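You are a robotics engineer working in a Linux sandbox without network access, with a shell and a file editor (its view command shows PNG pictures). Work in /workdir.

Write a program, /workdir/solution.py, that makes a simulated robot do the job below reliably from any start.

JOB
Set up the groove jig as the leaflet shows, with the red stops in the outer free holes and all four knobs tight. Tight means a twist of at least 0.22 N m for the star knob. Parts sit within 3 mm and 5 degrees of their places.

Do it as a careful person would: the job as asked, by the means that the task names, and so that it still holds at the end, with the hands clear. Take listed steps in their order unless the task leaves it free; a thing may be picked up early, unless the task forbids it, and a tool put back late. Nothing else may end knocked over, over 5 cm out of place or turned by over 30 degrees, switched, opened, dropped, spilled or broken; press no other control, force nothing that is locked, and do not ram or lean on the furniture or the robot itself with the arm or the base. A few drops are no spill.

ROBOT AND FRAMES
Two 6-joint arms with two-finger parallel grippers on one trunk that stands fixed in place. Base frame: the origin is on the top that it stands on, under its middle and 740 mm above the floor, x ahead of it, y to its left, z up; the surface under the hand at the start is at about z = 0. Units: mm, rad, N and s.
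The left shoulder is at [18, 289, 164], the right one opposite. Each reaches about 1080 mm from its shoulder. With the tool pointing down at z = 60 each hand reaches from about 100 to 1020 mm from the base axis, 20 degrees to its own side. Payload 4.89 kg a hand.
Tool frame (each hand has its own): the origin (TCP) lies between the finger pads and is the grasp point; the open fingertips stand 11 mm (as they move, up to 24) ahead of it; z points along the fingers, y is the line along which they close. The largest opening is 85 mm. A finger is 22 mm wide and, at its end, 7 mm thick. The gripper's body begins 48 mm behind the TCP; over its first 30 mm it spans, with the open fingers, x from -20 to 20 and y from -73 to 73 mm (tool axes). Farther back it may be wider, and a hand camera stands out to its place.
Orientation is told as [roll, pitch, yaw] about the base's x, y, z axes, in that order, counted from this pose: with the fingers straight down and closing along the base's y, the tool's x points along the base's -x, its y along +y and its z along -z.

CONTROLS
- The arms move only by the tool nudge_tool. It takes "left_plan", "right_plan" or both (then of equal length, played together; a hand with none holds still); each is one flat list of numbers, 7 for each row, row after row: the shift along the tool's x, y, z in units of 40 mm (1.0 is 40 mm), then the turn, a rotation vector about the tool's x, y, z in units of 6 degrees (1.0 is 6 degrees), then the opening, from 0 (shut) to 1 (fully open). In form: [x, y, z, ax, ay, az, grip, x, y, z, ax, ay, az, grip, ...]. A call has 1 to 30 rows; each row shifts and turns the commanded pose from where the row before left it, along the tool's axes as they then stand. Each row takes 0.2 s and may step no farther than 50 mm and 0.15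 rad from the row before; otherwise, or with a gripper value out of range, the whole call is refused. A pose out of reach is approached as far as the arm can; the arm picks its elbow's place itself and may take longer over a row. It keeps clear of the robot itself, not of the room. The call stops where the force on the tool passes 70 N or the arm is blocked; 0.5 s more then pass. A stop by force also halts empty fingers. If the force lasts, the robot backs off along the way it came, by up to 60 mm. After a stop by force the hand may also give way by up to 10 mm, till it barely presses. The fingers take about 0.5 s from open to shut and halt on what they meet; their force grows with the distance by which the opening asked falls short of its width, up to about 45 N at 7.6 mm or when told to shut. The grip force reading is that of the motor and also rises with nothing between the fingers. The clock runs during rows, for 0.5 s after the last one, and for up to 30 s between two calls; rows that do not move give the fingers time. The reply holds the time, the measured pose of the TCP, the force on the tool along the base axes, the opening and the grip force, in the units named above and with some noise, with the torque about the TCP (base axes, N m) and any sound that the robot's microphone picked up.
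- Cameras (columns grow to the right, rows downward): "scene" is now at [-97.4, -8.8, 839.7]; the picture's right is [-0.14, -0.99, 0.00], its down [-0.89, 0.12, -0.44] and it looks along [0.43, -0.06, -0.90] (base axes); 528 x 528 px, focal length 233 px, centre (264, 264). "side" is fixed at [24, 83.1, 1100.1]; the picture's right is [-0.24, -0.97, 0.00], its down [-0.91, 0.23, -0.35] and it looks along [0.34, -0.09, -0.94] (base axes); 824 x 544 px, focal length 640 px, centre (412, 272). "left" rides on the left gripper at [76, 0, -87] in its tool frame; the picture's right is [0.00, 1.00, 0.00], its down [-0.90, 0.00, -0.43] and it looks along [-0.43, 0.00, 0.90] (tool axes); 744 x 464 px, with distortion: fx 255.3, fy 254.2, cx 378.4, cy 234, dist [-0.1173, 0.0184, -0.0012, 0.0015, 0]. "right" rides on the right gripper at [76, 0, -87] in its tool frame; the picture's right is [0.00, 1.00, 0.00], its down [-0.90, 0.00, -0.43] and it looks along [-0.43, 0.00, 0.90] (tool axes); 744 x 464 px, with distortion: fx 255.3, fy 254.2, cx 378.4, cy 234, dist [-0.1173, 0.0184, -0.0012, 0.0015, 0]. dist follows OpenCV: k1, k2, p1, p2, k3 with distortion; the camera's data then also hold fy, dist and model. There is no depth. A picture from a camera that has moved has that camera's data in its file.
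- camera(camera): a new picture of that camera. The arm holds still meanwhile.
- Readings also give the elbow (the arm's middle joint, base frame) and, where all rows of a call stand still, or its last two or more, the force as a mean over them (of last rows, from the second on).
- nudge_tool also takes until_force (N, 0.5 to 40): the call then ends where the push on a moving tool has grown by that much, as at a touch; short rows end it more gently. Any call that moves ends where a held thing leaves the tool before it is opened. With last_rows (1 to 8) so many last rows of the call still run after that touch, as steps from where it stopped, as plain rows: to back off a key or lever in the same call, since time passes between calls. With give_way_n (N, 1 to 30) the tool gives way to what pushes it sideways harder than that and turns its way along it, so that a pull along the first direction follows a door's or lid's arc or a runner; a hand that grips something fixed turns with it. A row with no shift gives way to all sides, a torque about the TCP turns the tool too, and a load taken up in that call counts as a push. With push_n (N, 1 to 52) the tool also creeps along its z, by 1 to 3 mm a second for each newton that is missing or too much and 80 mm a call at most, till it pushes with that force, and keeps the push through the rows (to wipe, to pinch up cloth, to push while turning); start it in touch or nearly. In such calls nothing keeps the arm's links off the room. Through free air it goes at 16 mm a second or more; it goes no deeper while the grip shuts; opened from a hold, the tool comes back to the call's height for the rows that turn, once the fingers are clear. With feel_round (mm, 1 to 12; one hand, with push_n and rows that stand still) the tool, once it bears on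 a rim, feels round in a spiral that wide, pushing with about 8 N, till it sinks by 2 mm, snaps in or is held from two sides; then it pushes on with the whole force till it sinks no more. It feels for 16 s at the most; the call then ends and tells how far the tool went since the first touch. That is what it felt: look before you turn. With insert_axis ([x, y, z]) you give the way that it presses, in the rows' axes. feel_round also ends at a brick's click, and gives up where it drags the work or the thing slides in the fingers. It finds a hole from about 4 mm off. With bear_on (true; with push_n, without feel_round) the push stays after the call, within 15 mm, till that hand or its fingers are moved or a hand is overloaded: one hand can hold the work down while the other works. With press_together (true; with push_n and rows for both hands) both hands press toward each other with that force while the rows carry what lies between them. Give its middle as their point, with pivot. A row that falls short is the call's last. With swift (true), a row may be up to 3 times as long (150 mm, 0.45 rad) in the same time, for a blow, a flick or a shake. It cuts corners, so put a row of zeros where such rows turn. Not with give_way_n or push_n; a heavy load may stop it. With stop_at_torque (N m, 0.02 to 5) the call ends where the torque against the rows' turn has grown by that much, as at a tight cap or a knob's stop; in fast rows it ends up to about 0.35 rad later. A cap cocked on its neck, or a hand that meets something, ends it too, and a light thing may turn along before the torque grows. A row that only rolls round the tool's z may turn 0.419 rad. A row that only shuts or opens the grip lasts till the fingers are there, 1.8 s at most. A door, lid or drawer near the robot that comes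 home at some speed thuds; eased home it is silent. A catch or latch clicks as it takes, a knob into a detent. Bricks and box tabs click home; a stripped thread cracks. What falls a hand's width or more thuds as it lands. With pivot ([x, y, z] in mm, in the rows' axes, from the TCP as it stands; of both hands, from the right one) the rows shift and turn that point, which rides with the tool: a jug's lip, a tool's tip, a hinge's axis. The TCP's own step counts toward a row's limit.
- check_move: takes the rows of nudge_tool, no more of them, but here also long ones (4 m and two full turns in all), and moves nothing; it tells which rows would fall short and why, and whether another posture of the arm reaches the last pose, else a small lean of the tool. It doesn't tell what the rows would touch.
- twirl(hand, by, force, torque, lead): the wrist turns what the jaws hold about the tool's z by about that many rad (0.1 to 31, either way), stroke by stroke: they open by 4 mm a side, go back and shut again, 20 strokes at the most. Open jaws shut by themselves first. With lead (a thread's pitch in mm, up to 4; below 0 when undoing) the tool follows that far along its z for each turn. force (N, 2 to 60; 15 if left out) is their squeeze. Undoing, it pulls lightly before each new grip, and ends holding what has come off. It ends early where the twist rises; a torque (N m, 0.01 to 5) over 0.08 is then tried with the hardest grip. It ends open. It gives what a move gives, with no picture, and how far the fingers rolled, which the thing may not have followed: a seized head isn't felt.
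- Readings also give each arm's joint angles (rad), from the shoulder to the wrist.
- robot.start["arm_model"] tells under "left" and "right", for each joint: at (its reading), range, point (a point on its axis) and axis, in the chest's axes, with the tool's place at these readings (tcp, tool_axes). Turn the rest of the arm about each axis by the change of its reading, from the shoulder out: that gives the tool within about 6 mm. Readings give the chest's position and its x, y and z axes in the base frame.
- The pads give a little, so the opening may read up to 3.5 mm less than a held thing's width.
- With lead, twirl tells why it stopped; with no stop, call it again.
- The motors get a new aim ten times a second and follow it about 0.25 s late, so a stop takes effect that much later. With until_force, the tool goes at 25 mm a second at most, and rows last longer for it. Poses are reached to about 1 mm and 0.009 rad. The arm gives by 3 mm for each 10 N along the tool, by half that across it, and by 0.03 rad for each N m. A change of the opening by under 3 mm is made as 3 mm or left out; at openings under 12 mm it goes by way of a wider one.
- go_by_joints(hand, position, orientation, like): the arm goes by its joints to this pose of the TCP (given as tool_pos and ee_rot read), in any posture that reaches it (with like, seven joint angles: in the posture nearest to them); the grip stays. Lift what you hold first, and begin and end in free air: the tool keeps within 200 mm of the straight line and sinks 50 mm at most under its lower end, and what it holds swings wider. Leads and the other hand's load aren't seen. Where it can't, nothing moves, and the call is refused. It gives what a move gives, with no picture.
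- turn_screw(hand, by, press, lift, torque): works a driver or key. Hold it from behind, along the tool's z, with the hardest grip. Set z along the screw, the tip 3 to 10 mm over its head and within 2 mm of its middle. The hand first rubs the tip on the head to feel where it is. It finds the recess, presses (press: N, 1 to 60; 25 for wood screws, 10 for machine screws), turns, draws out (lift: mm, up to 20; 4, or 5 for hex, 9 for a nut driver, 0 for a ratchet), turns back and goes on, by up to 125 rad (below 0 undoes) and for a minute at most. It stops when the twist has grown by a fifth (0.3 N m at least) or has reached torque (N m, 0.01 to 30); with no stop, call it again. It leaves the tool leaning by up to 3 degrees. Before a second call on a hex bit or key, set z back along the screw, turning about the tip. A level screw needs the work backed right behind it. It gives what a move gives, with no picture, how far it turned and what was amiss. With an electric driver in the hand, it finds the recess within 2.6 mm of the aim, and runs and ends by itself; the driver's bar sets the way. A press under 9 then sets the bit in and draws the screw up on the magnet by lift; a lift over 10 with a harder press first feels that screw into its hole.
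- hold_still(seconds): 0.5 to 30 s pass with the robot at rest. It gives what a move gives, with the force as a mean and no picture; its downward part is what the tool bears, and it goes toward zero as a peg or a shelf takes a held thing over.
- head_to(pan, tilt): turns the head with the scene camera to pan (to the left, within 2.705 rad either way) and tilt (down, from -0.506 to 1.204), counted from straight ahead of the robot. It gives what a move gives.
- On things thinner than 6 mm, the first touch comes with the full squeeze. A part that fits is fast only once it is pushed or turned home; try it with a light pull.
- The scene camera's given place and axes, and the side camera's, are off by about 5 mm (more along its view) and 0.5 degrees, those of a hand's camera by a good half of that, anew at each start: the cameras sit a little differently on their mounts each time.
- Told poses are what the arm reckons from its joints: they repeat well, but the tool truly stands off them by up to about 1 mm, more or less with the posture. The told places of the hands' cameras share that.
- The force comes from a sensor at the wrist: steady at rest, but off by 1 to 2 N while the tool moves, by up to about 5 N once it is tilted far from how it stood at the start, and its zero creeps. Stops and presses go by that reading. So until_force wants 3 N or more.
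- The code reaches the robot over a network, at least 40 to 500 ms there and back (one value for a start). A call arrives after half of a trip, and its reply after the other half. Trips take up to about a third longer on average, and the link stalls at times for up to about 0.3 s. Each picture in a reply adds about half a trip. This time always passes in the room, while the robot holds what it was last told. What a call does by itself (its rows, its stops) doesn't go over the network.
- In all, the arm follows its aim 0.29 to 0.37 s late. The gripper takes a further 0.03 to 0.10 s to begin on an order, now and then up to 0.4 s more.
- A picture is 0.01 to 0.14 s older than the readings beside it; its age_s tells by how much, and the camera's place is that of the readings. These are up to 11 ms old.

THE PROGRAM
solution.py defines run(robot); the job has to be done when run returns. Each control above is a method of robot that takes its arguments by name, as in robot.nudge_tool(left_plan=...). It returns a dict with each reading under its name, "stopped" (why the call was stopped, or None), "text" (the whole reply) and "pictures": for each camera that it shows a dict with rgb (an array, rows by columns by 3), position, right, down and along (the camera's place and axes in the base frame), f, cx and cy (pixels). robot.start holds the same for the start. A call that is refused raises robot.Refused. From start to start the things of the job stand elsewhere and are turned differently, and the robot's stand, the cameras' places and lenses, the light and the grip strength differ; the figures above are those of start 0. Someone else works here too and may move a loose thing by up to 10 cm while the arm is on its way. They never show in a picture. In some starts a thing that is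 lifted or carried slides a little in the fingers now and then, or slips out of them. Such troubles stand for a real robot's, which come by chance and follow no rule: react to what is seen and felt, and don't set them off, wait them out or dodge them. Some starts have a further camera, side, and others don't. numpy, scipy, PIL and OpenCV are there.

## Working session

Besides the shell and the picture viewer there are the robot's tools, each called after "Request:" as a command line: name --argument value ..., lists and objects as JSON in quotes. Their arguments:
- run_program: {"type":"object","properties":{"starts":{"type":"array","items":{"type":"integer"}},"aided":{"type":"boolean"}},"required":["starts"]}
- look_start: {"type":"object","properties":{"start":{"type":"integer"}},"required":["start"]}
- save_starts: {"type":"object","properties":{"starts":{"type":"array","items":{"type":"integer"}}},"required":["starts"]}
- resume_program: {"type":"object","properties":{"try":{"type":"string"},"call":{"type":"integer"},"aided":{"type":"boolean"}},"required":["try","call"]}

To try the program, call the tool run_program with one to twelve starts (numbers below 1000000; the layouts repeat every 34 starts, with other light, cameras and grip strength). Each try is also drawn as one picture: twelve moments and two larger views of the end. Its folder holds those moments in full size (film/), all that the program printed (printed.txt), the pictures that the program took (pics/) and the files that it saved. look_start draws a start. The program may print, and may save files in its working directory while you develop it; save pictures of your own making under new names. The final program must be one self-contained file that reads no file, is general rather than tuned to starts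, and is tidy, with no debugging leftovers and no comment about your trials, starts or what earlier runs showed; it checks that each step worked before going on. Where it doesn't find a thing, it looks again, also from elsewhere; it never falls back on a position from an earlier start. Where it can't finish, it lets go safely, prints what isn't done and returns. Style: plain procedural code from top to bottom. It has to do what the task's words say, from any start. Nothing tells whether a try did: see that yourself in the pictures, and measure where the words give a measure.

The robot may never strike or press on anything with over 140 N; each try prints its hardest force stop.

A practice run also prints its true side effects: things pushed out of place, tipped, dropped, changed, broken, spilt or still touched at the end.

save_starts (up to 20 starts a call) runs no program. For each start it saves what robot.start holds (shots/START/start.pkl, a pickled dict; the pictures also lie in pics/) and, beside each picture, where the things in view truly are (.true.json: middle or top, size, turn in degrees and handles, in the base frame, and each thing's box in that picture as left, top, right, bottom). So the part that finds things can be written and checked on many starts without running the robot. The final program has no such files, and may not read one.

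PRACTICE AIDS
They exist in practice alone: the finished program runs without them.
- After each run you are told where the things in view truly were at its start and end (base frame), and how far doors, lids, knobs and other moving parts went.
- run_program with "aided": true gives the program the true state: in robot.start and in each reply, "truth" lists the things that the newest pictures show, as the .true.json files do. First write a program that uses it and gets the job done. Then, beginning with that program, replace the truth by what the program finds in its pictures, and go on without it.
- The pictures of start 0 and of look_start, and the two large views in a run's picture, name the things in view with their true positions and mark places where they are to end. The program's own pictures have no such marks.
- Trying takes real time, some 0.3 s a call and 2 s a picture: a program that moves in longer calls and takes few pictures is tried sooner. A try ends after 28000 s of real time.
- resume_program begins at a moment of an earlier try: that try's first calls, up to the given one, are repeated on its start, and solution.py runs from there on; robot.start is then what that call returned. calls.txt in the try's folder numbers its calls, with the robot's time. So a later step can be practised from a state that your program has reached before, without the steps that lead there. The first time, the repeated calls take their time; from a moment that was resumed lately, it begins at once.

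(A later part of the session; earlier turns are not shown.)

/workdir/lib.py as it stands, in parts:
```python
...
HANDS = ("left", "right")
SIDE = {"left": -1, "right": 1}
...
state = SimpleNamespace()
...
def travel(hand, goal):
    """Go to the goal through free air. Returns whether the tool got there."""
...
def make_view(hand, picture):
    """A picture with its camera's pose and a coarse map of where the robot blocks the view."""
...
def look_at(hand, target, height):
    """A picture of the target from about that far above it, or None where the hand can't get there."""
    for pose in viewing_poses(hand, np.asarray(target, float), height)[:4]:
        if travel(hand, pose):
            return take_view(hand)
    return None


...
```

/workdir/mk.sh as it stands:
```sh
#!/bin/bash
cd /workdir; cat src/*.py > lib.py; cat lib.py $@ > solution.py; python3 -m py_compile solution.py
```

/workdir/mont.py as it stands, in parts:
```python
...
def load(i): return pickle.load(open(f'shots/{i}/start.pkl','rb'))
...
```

Request:
run_program --starts '[2,17,28]' --aided true

```text
start 2: the program ran to its end; ended at 75 s after 63 calls; force stops 0; side effects: none; picture: runs/009_start2/film.png
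truly, at the start (base frame, mm): drawer front middle [365.0, 508.0, 9.0], turned -1.0 degrees; jig batten middle [217.0, -157.0, 10.0], turned -94.0 degrees; guide rail middle [300.0, 298.0, 5.0], turned -5.0 degrees; end stop middle [470.0, 150.0, 9.0], turned -134.0 degrees; index pin middle [187.0, -344.0, 9.0], turned 102.0 degrees; jig batten middle [272.0, -235.0, 10.0], turned -92.0 degrees; guide rail middle [401.0, 390.0, 5.0], turned -2.0 degrees; end stop middle [463.0, -179.0, 26.0], turned -73.0 degrees; index pin middle [352.0, -375.0, 29.0], turned 150.0 degrees; star knob middle [272.0, -330.0, 12.0], turned -178.0 degrees; star knob middle [300.0, -398.0, 12.0], turned 63.0 degrees; star knob middle [392.0, -487.0, 12.0], turned -156.0 degrees; star knob middle [204.0, -447.0, 12.0], turned -135.0 degrees; leaflet middle [583.0, 74.0, 133.0], turned -90.0 degrees
truly, at the end (base frame, mm): drawer front middle [365.0, 508.0, 9.0], turned -1.0 degrees; jig batten middle [217.0, -157.0, 10.0], turned -94.0 degrees; guide rail middle [300.0, 298.0, 5.0], turned -5.0 degrees; end stop middle [470.0, 150.0, 9.0], turned -134.0 degrees; index pin middle [187.0, -344.0, 9.0], turned 102.0 degrees; jig batten middle [272.0, -235.0, 10.0], turned -92.0 degrees; guide rail middle [401.0, 390.0, 5.0], turned -2.0 degrees; end stop middle [463.0, -179.0, 26.0], turned -73.0 degrees; index pin middle [352.0, -375.0, 29.0], turned 150.0 degrees; star knob middle [272.0, -330.0, 12.0], turned -178.0 degrees; star knob middle [300.0, -398.0, 12.0], turned 63.0 degrees; star knob middle [392.0, -487.0, 12.0], turned -156.0 degrees; star knob middle [204.0, -447.0, 12.0], turned -135.0 degrees; leaflet middle [583.0, 74.0, 133.0], turned -90.0 degrees
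20 62.062888383865356 3.5927078

start 17: the program ran to its end; ended at 79 s after 65 calls; force stops 0; side effects: none; picture: runs/009_start17/film.png
truly, at the start (base frame, mm): drawer front middle [170.0, 253.0, 9.0], turned 178.0 degrees; jig batten middle [260.0, -333.0, 10.0], turned -92.0 degrees; guide rail middle [336.0, 119.0, 5.0], turned 0.0 degrees; end stop middle [496.0, -386.0, 26.0], turned -90.0 degrees; index pin middle [460.0, -578.0, 29.0], turned -124.0 degrees; jig batten middle [289.0, -449.0, 10.0], turned 47.0 degrees; guide rail middle [336.0, 188.0, 5.0], turned 0.0 degrees; end stop middle [496.0, -436.0, 26.0], turned -90.0 degrees; index pin middle [374.0, -551.0, 29.0], turned -88.0 degrees; star knob middle [522.0, -610.0, 12.0], turned 165.0 degrees; star knob middle [329.0, -677.0, 12.0], turned 96.0 degrees; star knob middle [157.0, -650.0, 12.0], turned 158.0 degrees; star knob middle [587.0, -554.0, 12.0], turned 119.0 degrees; leaflet middle [556.0, -147.0, 133.0], turned -90.0 degrees
truly, at the end (base frame, mm): drawer front middle [170.0, 253.0, 9.0], turned 178.0 degrees; jig batten middle [260.0, -333.0, 10.0], turned -92.0 degrees; guide rail middle [336.0, 119.0, 5.0], turned 0.0 degrees; end stop middle [496.0, -386.0, 26.0], turned -90.0 degrees; index pin middle [460.0, -578.0, 29.0], turned -124.0 degrees; jig batten middle [289.0, -449.0, 10.0], turned 47.0 degrees; guide rail middle [336.0, 188.0, 5.0], turned 0.0 degrees; end stop middle [496.0, -436.0, 26.0], turned -90.0 degrees; index pin middle [374.0, -551.0, 29.0], turned -88.0 degrees; star knob middle [522.0, -610.0, 12.0], turned 165.0 degrees; star knob middle [329.0, -677.0, 12.0], turned 96.0 degrees; star knob middle [157.0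, -650.0, 12.0], turned 158.0 degrees; star knob middle [587.0, -554.0, 12.0], turned 119.0 degrees; leaflet middle [556.0, -147.0, 133.0], turned -90.0 degrees
20 61.933027029037476 2.987457854

start 28: the program ran to its end; ended at 84 s after 63 calls; force stops 0; side effects: none; picture: runs/009_start28/film.png
truly, at the start (base frame, mm): drawer front middle [416.0, 397.0, 9.0], turned 10.0 degrees; jig batten middle [126.0, -170.0, 10.0], turned 143.0 degrees; guide rail middle [275.0, 176.0, 5.0], turned 5.0 degrees; end stop middle [496.0, -286.0, 26.0], turned -90.0 degrees; index pin middle [439.0, -198.0, 27.0], turned 44.0 degrees; jig batten middle [260.0, -315.0, 10.0], turned -95.0 degrees; guide rail middle [264.0, 291.0, 5.0], turned 2.0 degrees; end stop middle [496.0, -336.0, 26.0], turned -90.0 degrees; star knob middle [302.0, -405.0, 12.0], turned -34.0 degrees; star knob middle [633.0, -416.0, 12.0], turned -120.0 degrees; star knob middle [216.0, -378.0, 12.0], turned -91.0 degrees; star knob middle [243.0, -572.0, 12.0], turned -30.0 degrees; leaflet middle [575.0, 15.0, 133.0], turned -89.0 degrees
truly, at the end (base frame, mm): drawer front middle [416.0, 397.0, 9.0], turned 10.0 degrees; jig batten middle [126.0, -170.0, 10.0], turned 143.0 degrees; guide rail middle [275.0, 176.0, 5.0], turned 5.0 degrees; end stop middle [496.0, -286.0, 26.0], turned -90.0 degrees; index pin middle [439.0, -198.0, 27.0], turned 44.0 degrees; jig batten middle [260.0, -315.0, 10.0], turned -95.0 degrees; guide rail middle [264.0, 291.0, 5.0], turned 2.0 degrees; end stop middle [496.0, -336.0, 26.0], turned -90.0 degrees; star knob middle [302.0, -405.0, 12.0], turned -34.0 degrees; star knob middle [633.0, -416.0, 12.0], turned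 -120.0 degrees; star knob middle [216.0, -378.0, 12.0], turned -91.0 degrees; star knob middle [243.0, -572.0, 12.0], turned -30.0 degrees
20 63.99086236953735 2.526848682
```

```bash
cd /workdir; cat > dv.py <<'E'
import pickle,glob,json,os,cv2,numpy as np,re
import lib
from lib import *
PL=json.load(open('/workdir/plates.json'))
def setup():
    state.shoulder = {h: np.array([60,-420*SIDE[h],164.]) for h in HANDS}
    state.grip = {h: 85. for h in HANDS}; state.held = {h: None for h in HANDS}
    state.mount = {h: np.eye(4) for h in HANDS}
    state.plate = state.leaflet = None; state.loose, state.fitted = [], []
    state.random = np.random.default_rng(0)
def views(d):
    setup(); out=[]
    for tag,h,pic,rep in pickle.load(open(d+'/data.pkl','rb')):
        state.reply=rep; v=make_view(h,pic); v.tag=tag; v.reply=rep; out.append(v)
    return out
def sets(): return sorted((os.path.dirname(f) for f in glob.glob('/workdir/runs/*/data.pkl')),key=lambda d:(num(d)%34,num(d)))
def num(d): return int(d.split('start')[-1])
def sheet(ims,cols,name='a',sc=1):
    ims=[cv2.resize(i,None,fx=sc,fy=sc,interpolation=cv2.INTER_AREA if sc<1 else cv2.INTER_CUBIC) if sc!=1 else i for i in ims]
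    H=max(i.shape[0] for i in ims);W=max(i.shape[1] for i in ims)
    ims=[cv2.copyMakeBorder(i,0,H-i.shape[0],0,W-i.shape[1],0) for i in ims]
    while len(ims)%cols: ims.append(np.zeros_like(ims[0]))
    cv2.imwrite('/workdir/pics/'+name+'.png',np.vstack([np.hstack(ims[k:k+cols]) for k in range(0,len(ims),cols)]))
def bgr(v): return v.picture['rgb'][:,:,::-1].copy()
E
python3 - <<'E'
from dv import *
vs=views('runs/009_start2'); ims=[]
for v in vs:
    if v.tag=='cal' and v.hand=='right': continue
    im=bgr(v); m=cv2.resize(np.isfinite(v.depth).astype('u1'),(744,464),interpolation=0)
    cv2.drawContours(im,cv2.findContours(m,cv2.RETR_LIST,1)[0],-1,(0,255,0)); ims.append(im[::-1,::-1])
sheet(ims[:3]+ims[5:],3,sc=0.8)
E
```

```text
(no output)
```

View /workdir/pics/a.png

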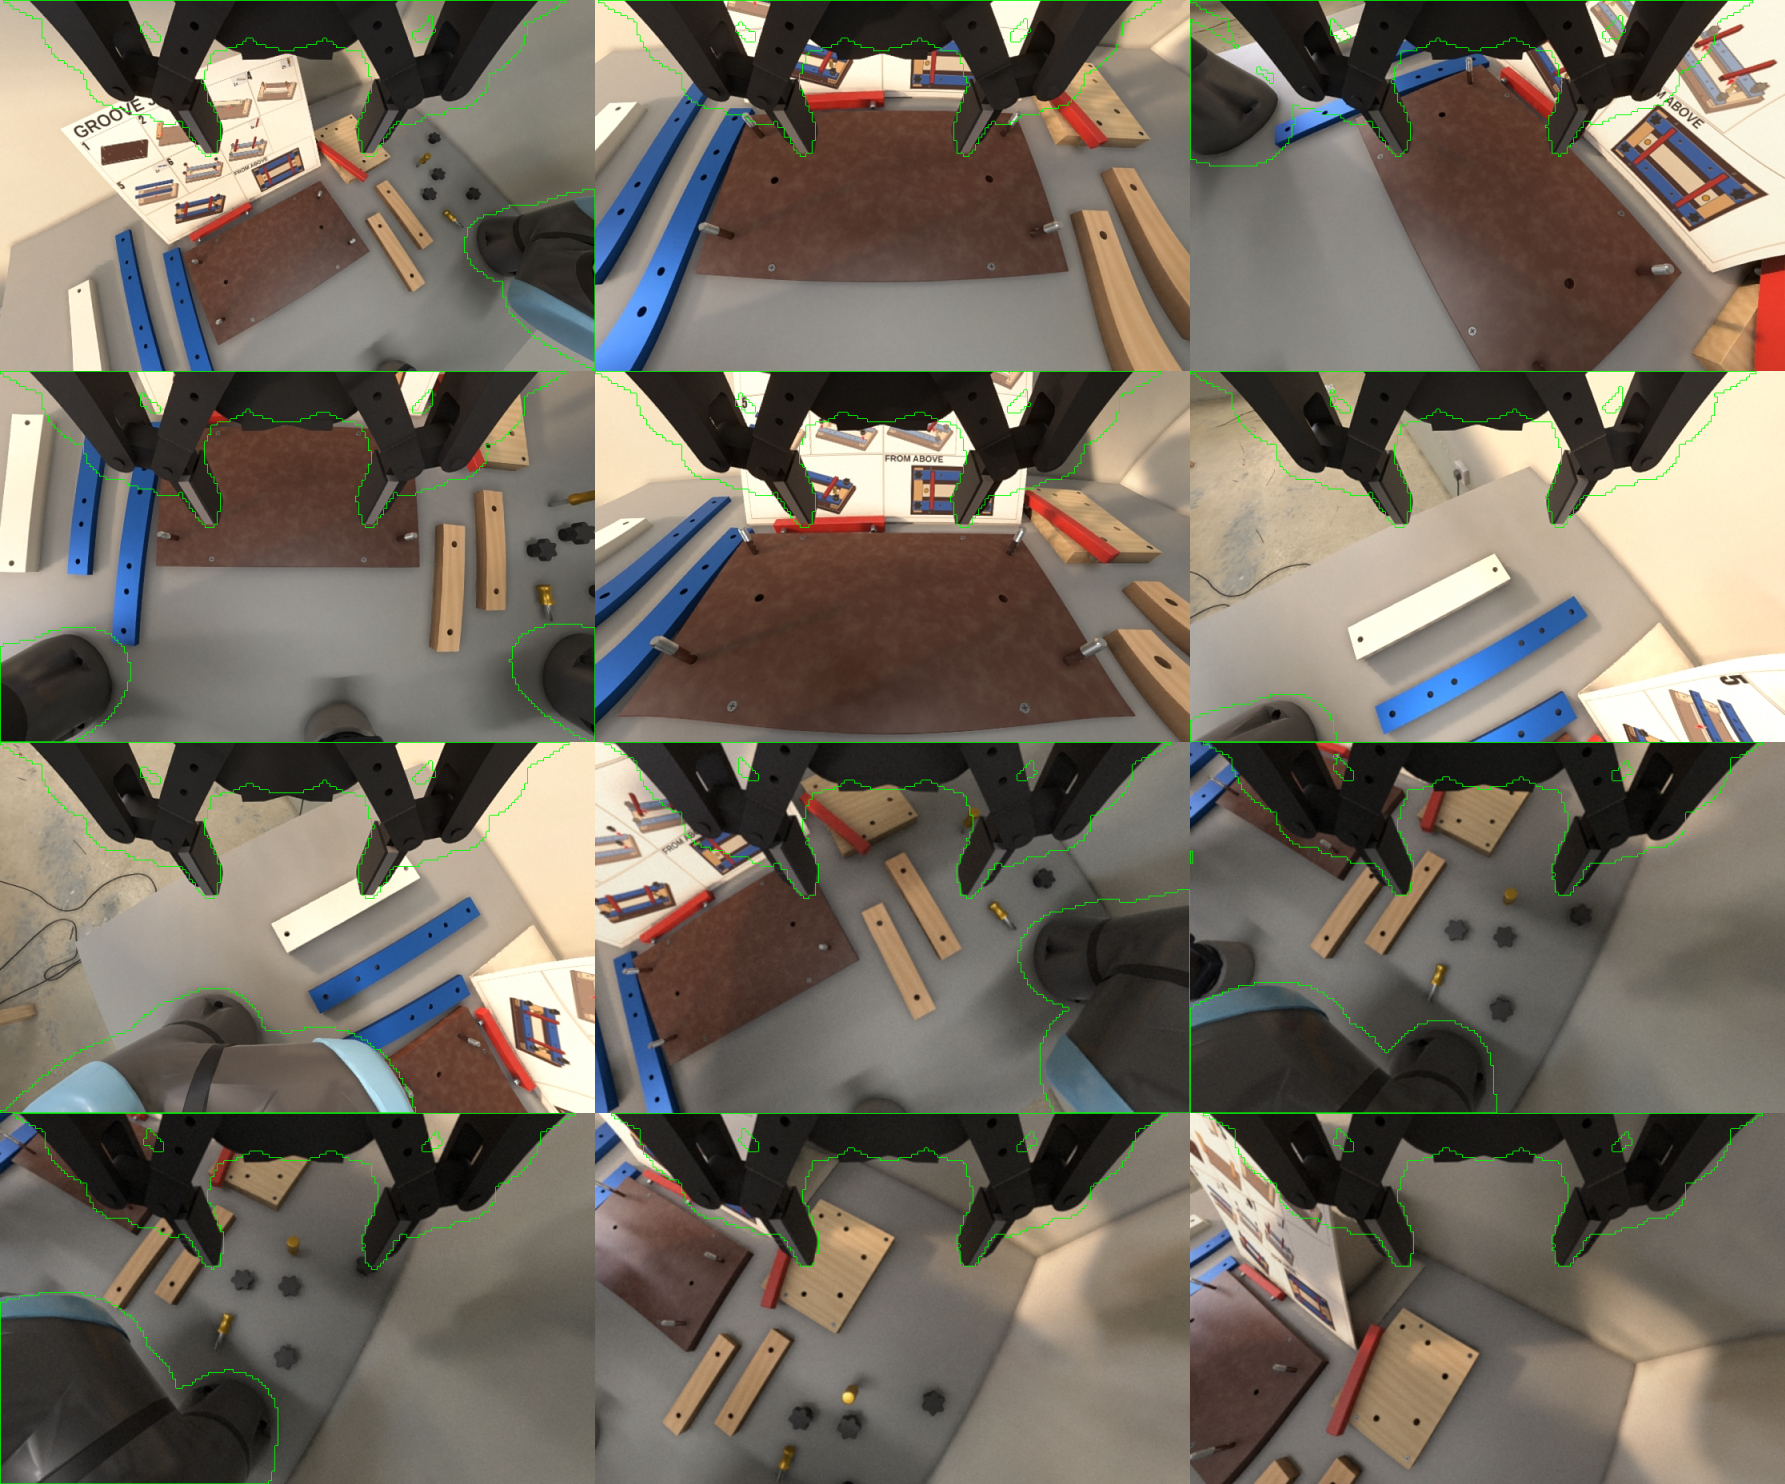

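Request:
run_program --starts '[4,42,48,15,56,9,47,52,55,57]' --aided true

```text
start 4: the program ran to its end; ended at 84 s after 63 calls; force stops 0; side effects: none; picture: runs/010_start4/film.png
truly, at the start (base frame, mm): drawer front middle [278.0, 338.0, 9.0], turned -12.0 degrees; jig batten middle [321.0, -309.0, 10.0], turned 80.0 degrees; guide rail middle [332.0, 160.0, 5.0], turned 0.0 degrees; end stop middle [520.0, -235.0, 13.0], turned 179.0 degrees; index pin middle [343.0, -519.0, 29.0], turned -53.0 degrees; jig batten middle [275.0, -590.0, 10.0], turned 93.0 degrees; guide rail middle [412.0, 234.0, 5.0], turned -5.0 degrees; end stop middle [546.0, -386.0, 26.0], turned -90.0 degrees; index pin middle [412.0, -381.0, 29.0], turned -51.0 degrees; star knob middle [318.0, -455.0, 12.0], turned 50.0 degrees; star knob middle [385.0, -453.0, 12.0], turned -60.0 degrees; star knob middle [688.0, -530.0, 12.0], turned -138.0 degrees; star knob middle [490.0, -618.0, 12.0], turned -1.0 degrees; leaflet middle [629.0, -76.0, 133.0], turned -90.0 degrees
truly, at the end (base frame, mm): drawer front middle [278.0, 338.0, 9.0], turned -12.0 degrees; jig batten middle [321.0, -309.0, 10.0], turned 80.0 degrees; guide rail middle [332.0, 160.0, 5.0], turned 0.0 degrees; end stop middle [520.0, -235.0, 13.0], turned 179.0 degrees; index pin middle [343.0, -519.0, 29.0], turned -53.0 degrees; jig batten middle [275.0, -590.0, 10.0], turned 93.0 degrees; guide rail middle [412.0, 234.0, 5.0], turned -5.0 degrees; end stop middle [546.0, -386.0, 26.0], turned -90.0 degrees; index pin middle [412.0, -381.0, 29.0], turned -51.0 degrees; star knob middle [318.0, -455.0, 12.0], turned 50.0 degrees; star knob middle [385.0, -453.0, 12.0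], turned -60.0 degrees; star knob middle [688.0, -530.0, 12.0], turned -138.0 degrees; star knob middle [490.0, -618.0, 12.0], turned -1.0 degrees; leaflet middle [629.0, -76.0, 133.0], turned -90.0 degrees
20 66.69122743606567 2.242002802

start 42: the program ran to its end; ended at 90 s after 63 calls; force stops 0; side effects: none; picture: runs/010_start42/film.png
truly, at the start (base frame, mm): drawer front middle [375.0, 405.0, 9.0], turned -81.0 degrees; jig batten middle [164.0, -238.0, 10.0], turned -107.0 degrees; guide rail middle [318.0, 139.0, 5.0], turned 7.0 degrees; end stop middle [546.0, -336.0, 26.0], turned -90.0 degrees; index pin middle [294.0, -539.0, 29.0], turned -101.0 degrees; jig batten middle [342.0, -364.0, 10.0], turned 100.0 degrees; guide rail middle [471.0, 229.0, 5.0], turned -2.0 degrees; end stop middle [490.0, -538.0, 13.0], turned -155.0 degrees; index pin middle [700.0, -355.0, 29.0], turned 29.0 degrees; star knob middle [203.0, -599.0, 12.0], turned 99.0 degrees; star knob middle [238.0, -475.0, 12.0], turned -125.0 degrees; star knob middle [401.0, -627.0, 12.0], turned 13.0 degrees; star knob middle [339.0, -449.0, 12.0], turned -2.0 degrees; leaflet middle [628.0, -57.0, 133.0], turned -89.0 degrees
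truly, at the end (base frame, mm): drawer front middle [375.0, 405.0, 9.0], turned -81.0 degrees; jig batten middle [164.0, -238.0, 10.0], turned -107.0 degrees; guide rail middle [318.0, 139.0, 5.0], turned 7.0 degrees; end stop middle [546.0, -336.0, 26.0], turned -90.0 degrees; index pin middle [294.0, -539.0, 29.0], turned -101.0 degrees; jig batten middle [342.0, -364.0, 10.0], turned 100.0 degrees; guide rail middle [471.0, 229.0, 5.0], turned -2.0 degrees; end stop middle [490.0, -538.0, 13.0], turned -155.0 degrees; index pin middle [700.0, -355.0, 29.0], turned 29.0 degrees; star knob middle [203.0, -599.0, 12.0], turned 99.0 degrees; star knob middle [238.0, -475.0, 12.0], turned -125.0 degrees; star knob middle [401.0, -627.0, 12.0], turned 13.0 degrees; star knob middle [339.0, -449.0, 12.0], turned -2.0 degrees; leaflet middle [628.0, -57.0, 133.0], turned -89.0 degrees
20 66.98147988319397 2.509534735

start 48: the program ran to its end; ended at 103 s after 63 calls; force stops 0; side effects: none; picture: runs/010_start48/film.png
truly, at the start (base frame, mm): drawer front middle [516.0, 440.0, 9.0], turned -16.0 degrees; jig batten middle [147.0, -105.0, 10.0], turned 65.0 degrees; guide rail middle [382.0, 273.0, 5.0], turned 1.0 degrees; end stop middle [658.0, -363.0, 13.0], turned 158.0 degrees; index pin middle [272.0, -340.0, 29.0], turned -19.0 degrees; jig batten middle [202.0, -312.0, 10.0], turned 169.0 degrees; guide rail middle [386.0, 338.0, 5.0], turned 0.0 degrees; end stop middle [530.0, -399.0, 13.0], turned 94.0 degrees; index pin middle [492.0, -208.0, 29.0], turned -128.0 degrees; star knob middle [347.0, -371.0, 12.0], turned 131.0 degrees; star knob middle [446.0, -522.0, 12.0], turned -78.0 degrees; star knob middle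 [329.0, -521.0, 12.0], turned -29.0 degrees; star knob middle [573.0, -456.0, 12.0], turned 48.0 degrees; leaflet middle [627.0, 18.0, 133.0], turned -89.0 degrees
truly, at the end (base frame, mm): drawer front middle [516.0, 440.0, 9.0], turned -16.0 degrees; jig batten middle [147.0, -105.0, 10.0], turned 65.0 degrees; guide rail middle [382.0, 273.0, 5.0], turned 1.0 degrees; end stop middle [658.0, -363.0, 13.0], turned 158.0 degrees; index pin middle [272.0, -340.0, 29.0], turned -19.0 degrees; jig batten middle [202.0, -312.0, 10.0], turned 169.0 degrees; guide rail middle [386.0, 338.0, 5.0], turned 0.0 degrees; end stop middle [530.0, -399.0, 13.0], turned 94.0 degrees; index pin middle [492.0, -208.0, 29.0], turned -128.0 degrees; star knob middle [347.0, -371.0, 12.0], turned 131.0 degrees; star knob middle [446.0, -522.0, 12.0], turned -78.0 degrees; star knob middle [329.0, -521.0, 12.0], turned -29.0 degrees; star knob middle [573.0, -456.0, 12.0], turned 48.0 degrees; leaflet middle [627.0, 18.0, 133.0], turned -89.0 degrees
20 71.92783832550049 2.362038094

start 15: the program ran to its end; ended at 89 s after 63 calls; force stops 0; side effects: none; picture: runs/010_start15/film.png
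truly, at the start (base frame, mm): drawer front middle [374.0, 508.0, 9.0], turned 166.0 degrees; jig batten middle [491.0, -347.0, 10.0], turned -84.0 degrees; guide rail middle [299.0, 332.0, 5.0], turned 1.0 degrees; end stop middle [496.0, -186.0, 26.0], turned -90.0 degrees; index pin middle [436.0, -28.0, 27.0], turned -93.0 degrees; jig batten middle [307.0, -151.0, 10.0], turned -98.0 degrees; guide rail middle [336.0, 388.0, 5.0], turned 0.0 degrees; end stop middle [496.0, -236.0, 26.0], turned -90.0 degrees; index pin middle [237.0, -315.0, 29.0], turned 160.0 degrees; star knob middle [101.0, -278.0, 12.0], turned 12.0 degrees; star knob middle [316.0, -319.0, 12.0], turned 11.0 degrees; star knob middle [279.0, -487.0, 12.0], turned -16.0 degrees; star knob middle [397.0, -434.0, 12.0], turned -20.0 degrees; leaflet middle [583.0, 74.0, 133.0], turned -90.0 degrees
truly, at the end (base frame, mm): drawer front middle [374.0, 508.0, 9.0], turned 166.0 degrees; jig batten middle [491.0, -347.0, 10.0], turned -84.0 degrees; guide rail middle [299.0, 332.0, 5.0], turned 1.0 degrees; end stop middle [496.0, -186.0, 26.0], turned -90.0 degrees; index pin middle [436.0, -28.0, 27.0], turned -93.0 degrees; jig batten middle [307.0, -151.0, 10.0], turned -98.0 degrees; guide rail middle [336.0, 388.0, 5.0], turned 0.0 degrees; end stop middle [496.0, -236.0, 26.0], turned -90.0 degrees; index pin middle [237.0, -315.0, 29.0], turned 160.0 degrees; star knob middle [101.0, -278.0, 12.0], turned 12.0 degrees; star knob middle [316.0, -319.0, 12.0], turned 11.0 degrees; star knob middle [279.0, -487.0, 12.0], turned -16.0 degrees; star knob middle [397.0, -434.0, 12.0], turned -20.0 degrees; leaflet middle [583.0, 74.0, 133.0], turned -90.0 degrees
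20 65.51179003715515 2.110593698

start 56: the program ran to its end; ended at 81 s after 63 calls; force stops 0; side effects: none; picture: runs/010_start56/film.png
truly, at the start (base frame, mm): drawer front middle [298.0, 453.0, 9.0], turned -9.0 degrees; jig batten middle [286.0, -219.0, 10.0], turned -94.0 degrees; guide rail middle [431.0, 272.0, 5.0], turned -180.0 degrees; end stop middle [427.0, -188.0, 9.0], turned 89.0 degrees; index pin middle [449.0, -209.0, 29.0], turned 7.0 degrees; jig batten middle [266.0, -311.0, 10.0], turned -85.0 degrees; guide rail middle [376.0, 347.0, 5.0], turned -2.0 degrees; end stop middle [546.0, -286.0, 26.0], turned -90.0 degrees; index pin middle [409.0, -308.0, 29.0], turned 36.0 degrees; star knob middle [384.0, -425.0, 12.0], turned -50.0 degrees; star knob middle [470.0, -450.0, 12.0], turned 134.0 degrees; star knob middle [233.0, -463.0, 12.0], turned 34.0 degrees; star knob middle [449.0, -516.0, 12.0], turned 134.0 degrees; leaflet middle [633.0, 24.0, 133.0], turned -90.0 degrees
truly, at the end (base frame, mm): drawer front middle [298.0, 453.0, 9.0], turned -9.0 degrees; jig batten middle [286.0, -219.0, 10.0], turned -94.0 degrees; guide rail middle [431.0, 272.0, 5.0], turned -180.0 degrees; end stop middle [427.0, -188.0, 9.0], turned 89.0 degrees; index pin middle [449.0, -209.0, 29.0], turned 7.0 degrees; jig batten middle [266.0, -311.0, 10.0], turned -85.0 degrees; guide rail middle [376.0, 347.0, 5.0], turned -2.0 degrees; end stop middle [546.0, -286.0, 26.0], turned -90.0 degrees; index pin middle [409.0, -308.0, 29.0], turned 36.0 degrees; star knob middle [384.0, -425.0, 12.0], turned -50.0 degrees; star knob middle [470.0, -450.0, 12.0], turned 134.0 degrees; star knob middle [233.0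, -463.0, 12.0], turned 34.0 degrees; star knob middle [449.0, -516.0, 12.0], turned 134.0 degrees; leaflet middle [633.0, 24.0, 133.0], turned -90.0 degrees
20 63.27242088317871 2.119105747

start 9: the program ran to its end; ended at 79 s after 63 calls; force stops 0; side effects: none; picture: runs/010_start9/film.png
truly, at the start (base frame, mm): drawer front middle [536.0, 447.0, 9.0], turned 4.0 degrees; jig batten middle [315.0, -193.0, 10.0], turned -99.0 degrees; guide rail middle [331.0, 254.0, 5.0], turned 0.0 degrees; end stop middle [546.0, -236.0, 26.0], turned -90.0 degrees; index pin middle [349.0, -288.0, 29.0], turned 61.0 degrees; jig batten middle [195.0, 67.0, 10.0], turned -23.0 degrees; guide rail middle [323.0, 346.0, 5.0], turned 3.0 degrees; end stop middle [546.0, -286.0, 26.0], turned -90.0 degrees; index pin middle [489.0, -171.0, 29.0], turned -132.0 degrees; star knob middle [602.0, -417.0, 12.0], turned -43.0 degrees; star knob middle [414.0, -389.0, 12.0], turned -117.0 degrees; star knob middle [371.0, -455.0, 12.0], turned -122.0 degrees; star knob middle [284.0, -493.0, 12.0], turned 28.0 degrees; leaflet middle [618.0, 27.0, 133.0], turned -91.0 degrees
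truly, at the end (base frame, mm): drawer front middle [536.0, 447.0, 9.0], turned 4.0 degrees; jig batten middle [315.0, -193.0, 10.0], turned -99.0 degrees; guide rail middle [331.0, 254.0, 5.0], turned 0.0 degrees; end stop middle [546.0, -236.0, 26.0], turned -90.0 degrees; index pin middle [349.0, -288.0, 29.0], turned 61.0 degrees; jig batten middle [195.0, 67.0, 10.0], turned -23.0 degrees; guide rail middle [323.0, 346.0, 5.0], turned 3.0 degrees; end stop middle [546.0, -286.0, 26.0], turned -90.0 degrees; index pin middle [489.0, -171.0, 29.0], turned -132.0 degrees; star knob middle [602.0, -417.0, 12.0], turned -43.0 degrees; star knob middle [414.0, -389.0, 12.0], turned -117.0 degrees; star knob middle [371.0, -455.0, 12.0], turned -122.0 degrees; star knob middle [284.0, -493.0, 12.0], turned 28.0 degrees; leaflet middle [618.0, 27.0, 133.0], turned -91.0 degrees
20 60.78994154930115 2.48934205

start 47: the program ran to its end; ended at 86 s after 63 calls; force stops 0; side effects: none; picture: runs/010_start47/film.png
truly, at the start (base frame, mm): drawer front middle [525.0, 376.0, 9.0], turned 4.0 degrees; jig batten middle [295.0, -294.0, 10.0], turned -104.0 degrees; guide rail middle [347.0, 173.0, 5.0], turned -10.0 degrees; end stop middle [546.0, -336.0, 26.0], turned -90.0 degrees; index pin middle [384.0, -555.0, 29.0], turned -49.0 degrees; jig batten middle [282.0, -386.0, 10.0], turned -88.0 degrees; guide rail middle [438.0, 286.0, 5.0], turned 175.0 degrees; end stop middle [546.0, -386.0, 26.0], turned -90.0 degrees; index pin middle [387.0, -609.0, 29.0], turned -173.0 degrees; star knob middle [246.0, -571.0, 12.0], turned -47.0 degrees; star knob middle [432.0, -470.0, 12.0], turned -99.0 degrees; star knob middle [146.0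, -488.0, 12.0], turned -23.0 degrees; star knob middle [440.0, -596.0, 12.0], turned 74.0 degrees; leaflet middle [633.0, -76.0, 133.0], turned -90.0 degrees
truly, at the end (base frame, mm): drawer front middle [525.0, 376.0, 9.0], turned 4.0 degrees; jig batten middle [295.0, -294.0, 10.0], turned -104.0 degrees; guide rail middle [347.0, 173.0, 5.0], turned -10.0 degrees; end stop middle [546.0, -336.0, 26.0], turned -90.0 degrees; index pin middle [384.0, -555.0, 29.0], turned -49.0 degrees; jig batten middle [282.0, -386.0, 10.0], turned -88.0 degrees; guide rail middle [438.0, 286.0, 5.0], turned 175.0 degrees; end stop middle [546.0, -386.0, 26.0], turned -90.0 degrees; index pin middle [387.0, -609.0, 29.0], turned -173.0 degrees; star knob middle [246.0, -571.0, 12.0], turned -47.0 degrees; star knob middle [432.0, -470.0, 12.0], turned -99.0 degrees; star knob middle [440.0, -596.0, 12.0], turned 74.0 degrees; leaflet middle [633.0, -76.0, 133.0], turned -90.0 degrees
20 63.11230397224426 2.164992927

start 52: the program ran to its end; ended at 92 s after 63 calls; force stops 0; side effects: none; picture: runs/010_start52/film.png
truly, at the start (base frame, mm): drawer front middle [448.0, 502.0, 9.0], turned -28.0 degrees; jig batten middle [225.0, -148.0, 10.0], turned -120.0 degrees; guide rail middle [342.0, 256.0, 5.0], turned -7.0 degrees; end stop middle [546.0, -236.0, 26.0], turned -90.0 degrees; index pin middle [420.0, -438.0, 29.0], turned 124.0 degrees; jig batten middle [360.0, -262.0, 10.0], turned -88.0 degrees; guide rail middle [433.0, 350.0, 5.0], turned 4.0 degrees; end stop middle [546.0, -286.0, 26.0], turned -90.0 degrees; index pin middle [327.0, -482.0, 29.0], turned 75.0 degrees; star knob middle [190.0, -338.0, 12.0], turned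 -21.0 degrees; star knob middle [543.0, -473.0, 12.0], turned 77.0 degrees; star knob middle [263.0, -350.0, 12.0], turned -176.0 degrees; star knob middle [213.0, -403.0, 12.0], turned -5.0 degrees; leaflet middle [633.0, 24.0, 133.0], turned -90.0 degrees
truly, at the end (base frame, mm): drawer front middle [448.0, 502.0, 9.0], turned -28.0 degrees; jig batten middle [225.0, -148.0, 10.0], turned -120.0 degrees; guide rail middle [342.0, 256.0, 5.0], turned -7.0 degrees; end stop middle [546.0, -236.0, 26.0], turned -90.0 degrees; index pin middle [420.0, -438.0, 29.0], turned 124.0 degrees; jig batten middle [360.0, -262.0, 10.0], turned -88.0 degrees; guide rail middle [433.0, 350.0, 5.0], turned 4.0 degrees; end stop middle [546.0, -286.0, 26.0], turned -90.0 degrees; index pin middle [327.0, -482.0, 29.0], turned 75.0 degrees; star knob middle [190.0, -338.0, 12.0], turned -21.0 degrees; star knob middle [543.0, -473.0, 12.0], turned 77.0 degrees; star knob middle [263.0, -350.0, 12.0], turned -176.0 degrees; star knob middle [213.0, -403.0, 12.0], turned -5.0 degrees; leaflet middle [633.0, 24.0, 133.0], turned -90.0 degrees
20 66.57202219963074 2.391252574

start 55: the program ran to its end; ended at 94 s after 63 calls; force stops 0; side effects: none; picture: runs/010_start55/film.png
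truly, at the start (base frame, mm): drawer front middle [388.0, 529.0, 9.0], turned 5.0 degrees; jig batten middle [337.0, -187.0, 10.0], turned -82.0 degrees; guide rail middle [323.0, 252.0, 5.0], turned 5.0 degrees; end stop middle [546.0, -236.0, 26.0], turned -90.0 degrees; index pin middle [277.0, -484.0, 29.0], turned -3.0 degrees; jig batten middle [320.0, -258.0, 10.0], turned -86.0 degrees; guide rail middle [344.0, 374.0, 5.0], turned 4.0 degrees; end stop middle [546.0, -286.0, 26.0], turned -90.0 degrees; index pin middle [519.0, -482.0, 29.0], turned 43.0 degrees; star knob middle [430.0, -503.0, 12.0], turned 44.0 degrees; star knob middle [158.0, -369.0, 12.0], turned 99.0 degrees; star knob middle [386.0, -419.0, 12.0], turned -140.0 degrees; star knob middle [592.0, -442.0, 12.0], turned -22.0 degrees; leaflet middle [626.0, 58.0, 133.0], turned -89.0 degrees
truly, at the end (base frame, mm): drawer front middle [388.0, 529.0, 9.0], turned 5.0 degrees; jig batten middle [337.0, -187.0, 10.0], turned -82.0 degrees; guide rail middle [323.0, 252.0, 5.0], turned 5.0 degrees; end stop middle [546.0, -236.0, 26.0], turned -90.0 degrees; index pin middle [277.0, -484.0, 29.0], turned -3.0 degrees; jig batten middle [320.0, -258.0, 10.0], turned -86.0 degrees; guide rail middle [344.0, 374.0, 5.0], turned 4.0 degrees; end stop middle [546.0, -286.0, 26.0], turned -90.0 degrees; index pin middle [519.0, -482.0, 29.0], turned 43.0 degrees; star knob middle [430.0, -503.0, 12.0], turned 44.0 degrees; star knob middle [158.0, -369.0, 12.0], turned 99.0 degrees; star knob middle [386.0, -419.0, 12.0], turned -140.0 degrees; star knob middle [592.0, -442.0, 12.0], turned -22.0 degrees
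20 65.60815382003784 2.125259552

start 57: the program ran to its end; ended at 108 s after 67 calls; force stops 1, the hardest at 88 N; side effects: none; picture: runs/010_start57/film.png
truly, at the start (base frame, mm): drawer front middle [491.0, 503.0, 9.0], turned -176.0 degrees; jig batten middle [224.0, -145.0, 10.0], turned -102.0 degrees; guide rail middle [247.0, 311.0, 5.0], turned 6.0 degrees; end stop middle [496.0, -186.0, 26.0], turned -90.0 degrees; index pin middle [344.0, -384.0, 29.0], turned -94.0 degrees; jig batten middle [270.0, -222.0, 10.0], turned -88.0 degrees; guide rail middle [365.0, 410.0, 5.0], turned -2.0 degrees; end stop middle [496.0, -236.0, 26.0], turned -90.0 degrees; index pin middle [620.0, -201.0, 29.0], turned 144.0 degrees; star knob middle [463.0, -401.0, 12.0], turned -126.0 degrees; star knob middle [180.0, -309.0, 12.0], turned -146.0 degrees; star knob middle [229.0, -447.0, 12.0], turned 168.0 degrees; star knob middle [246.0, -320.0, 12.0], turned -49.0 degrees; leaflet middle [548.0, 62.0, 133.0], turned -90.0 degrees
truly, at the end (base frame, mm): drawer front middle [491.0, 503.0, 9.0], turned -176.0 degrees; jig batten middle [224.0, -145.0, 10.0], turned -102.0 degrees; guide rail middle [247.0, 311.0, 5.0], turned 6.0 degrees; end stop middle [496.0, -186.0, 26.0], turned -90.0 degrees; index pin middle [344.0, -384.0, 29.0], turned -94.0 degrees; jig batten middle [270.0, -222.0, 10.0], turned -88.0 degrees; guide rail middle [365.0, 410.0, 5.0], turned -2.0 degrees; end stop middle [496.0, -236.0, 26.0], turned -90.0 degrees; index pin middle [620.0, -201.0, 29.0], turned 144.0 degrees; star knob middle [463.0, -401.0, 12.0], turned -126.0 degrees; star knob middle [180.0, -309.0, 12.0], turned -146.0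 degrees; star knob middle [229.0, -447.0, 12.0], turned 168.0 degrees; star knob middle [246.0, -320.0, 12.0], turned -49.0 degrees; leaflet middle [548.0, 62.0, 133.0], turned -90.0 degrees
survey NO VIEW
19 75.5976791381836 2.372521985
```

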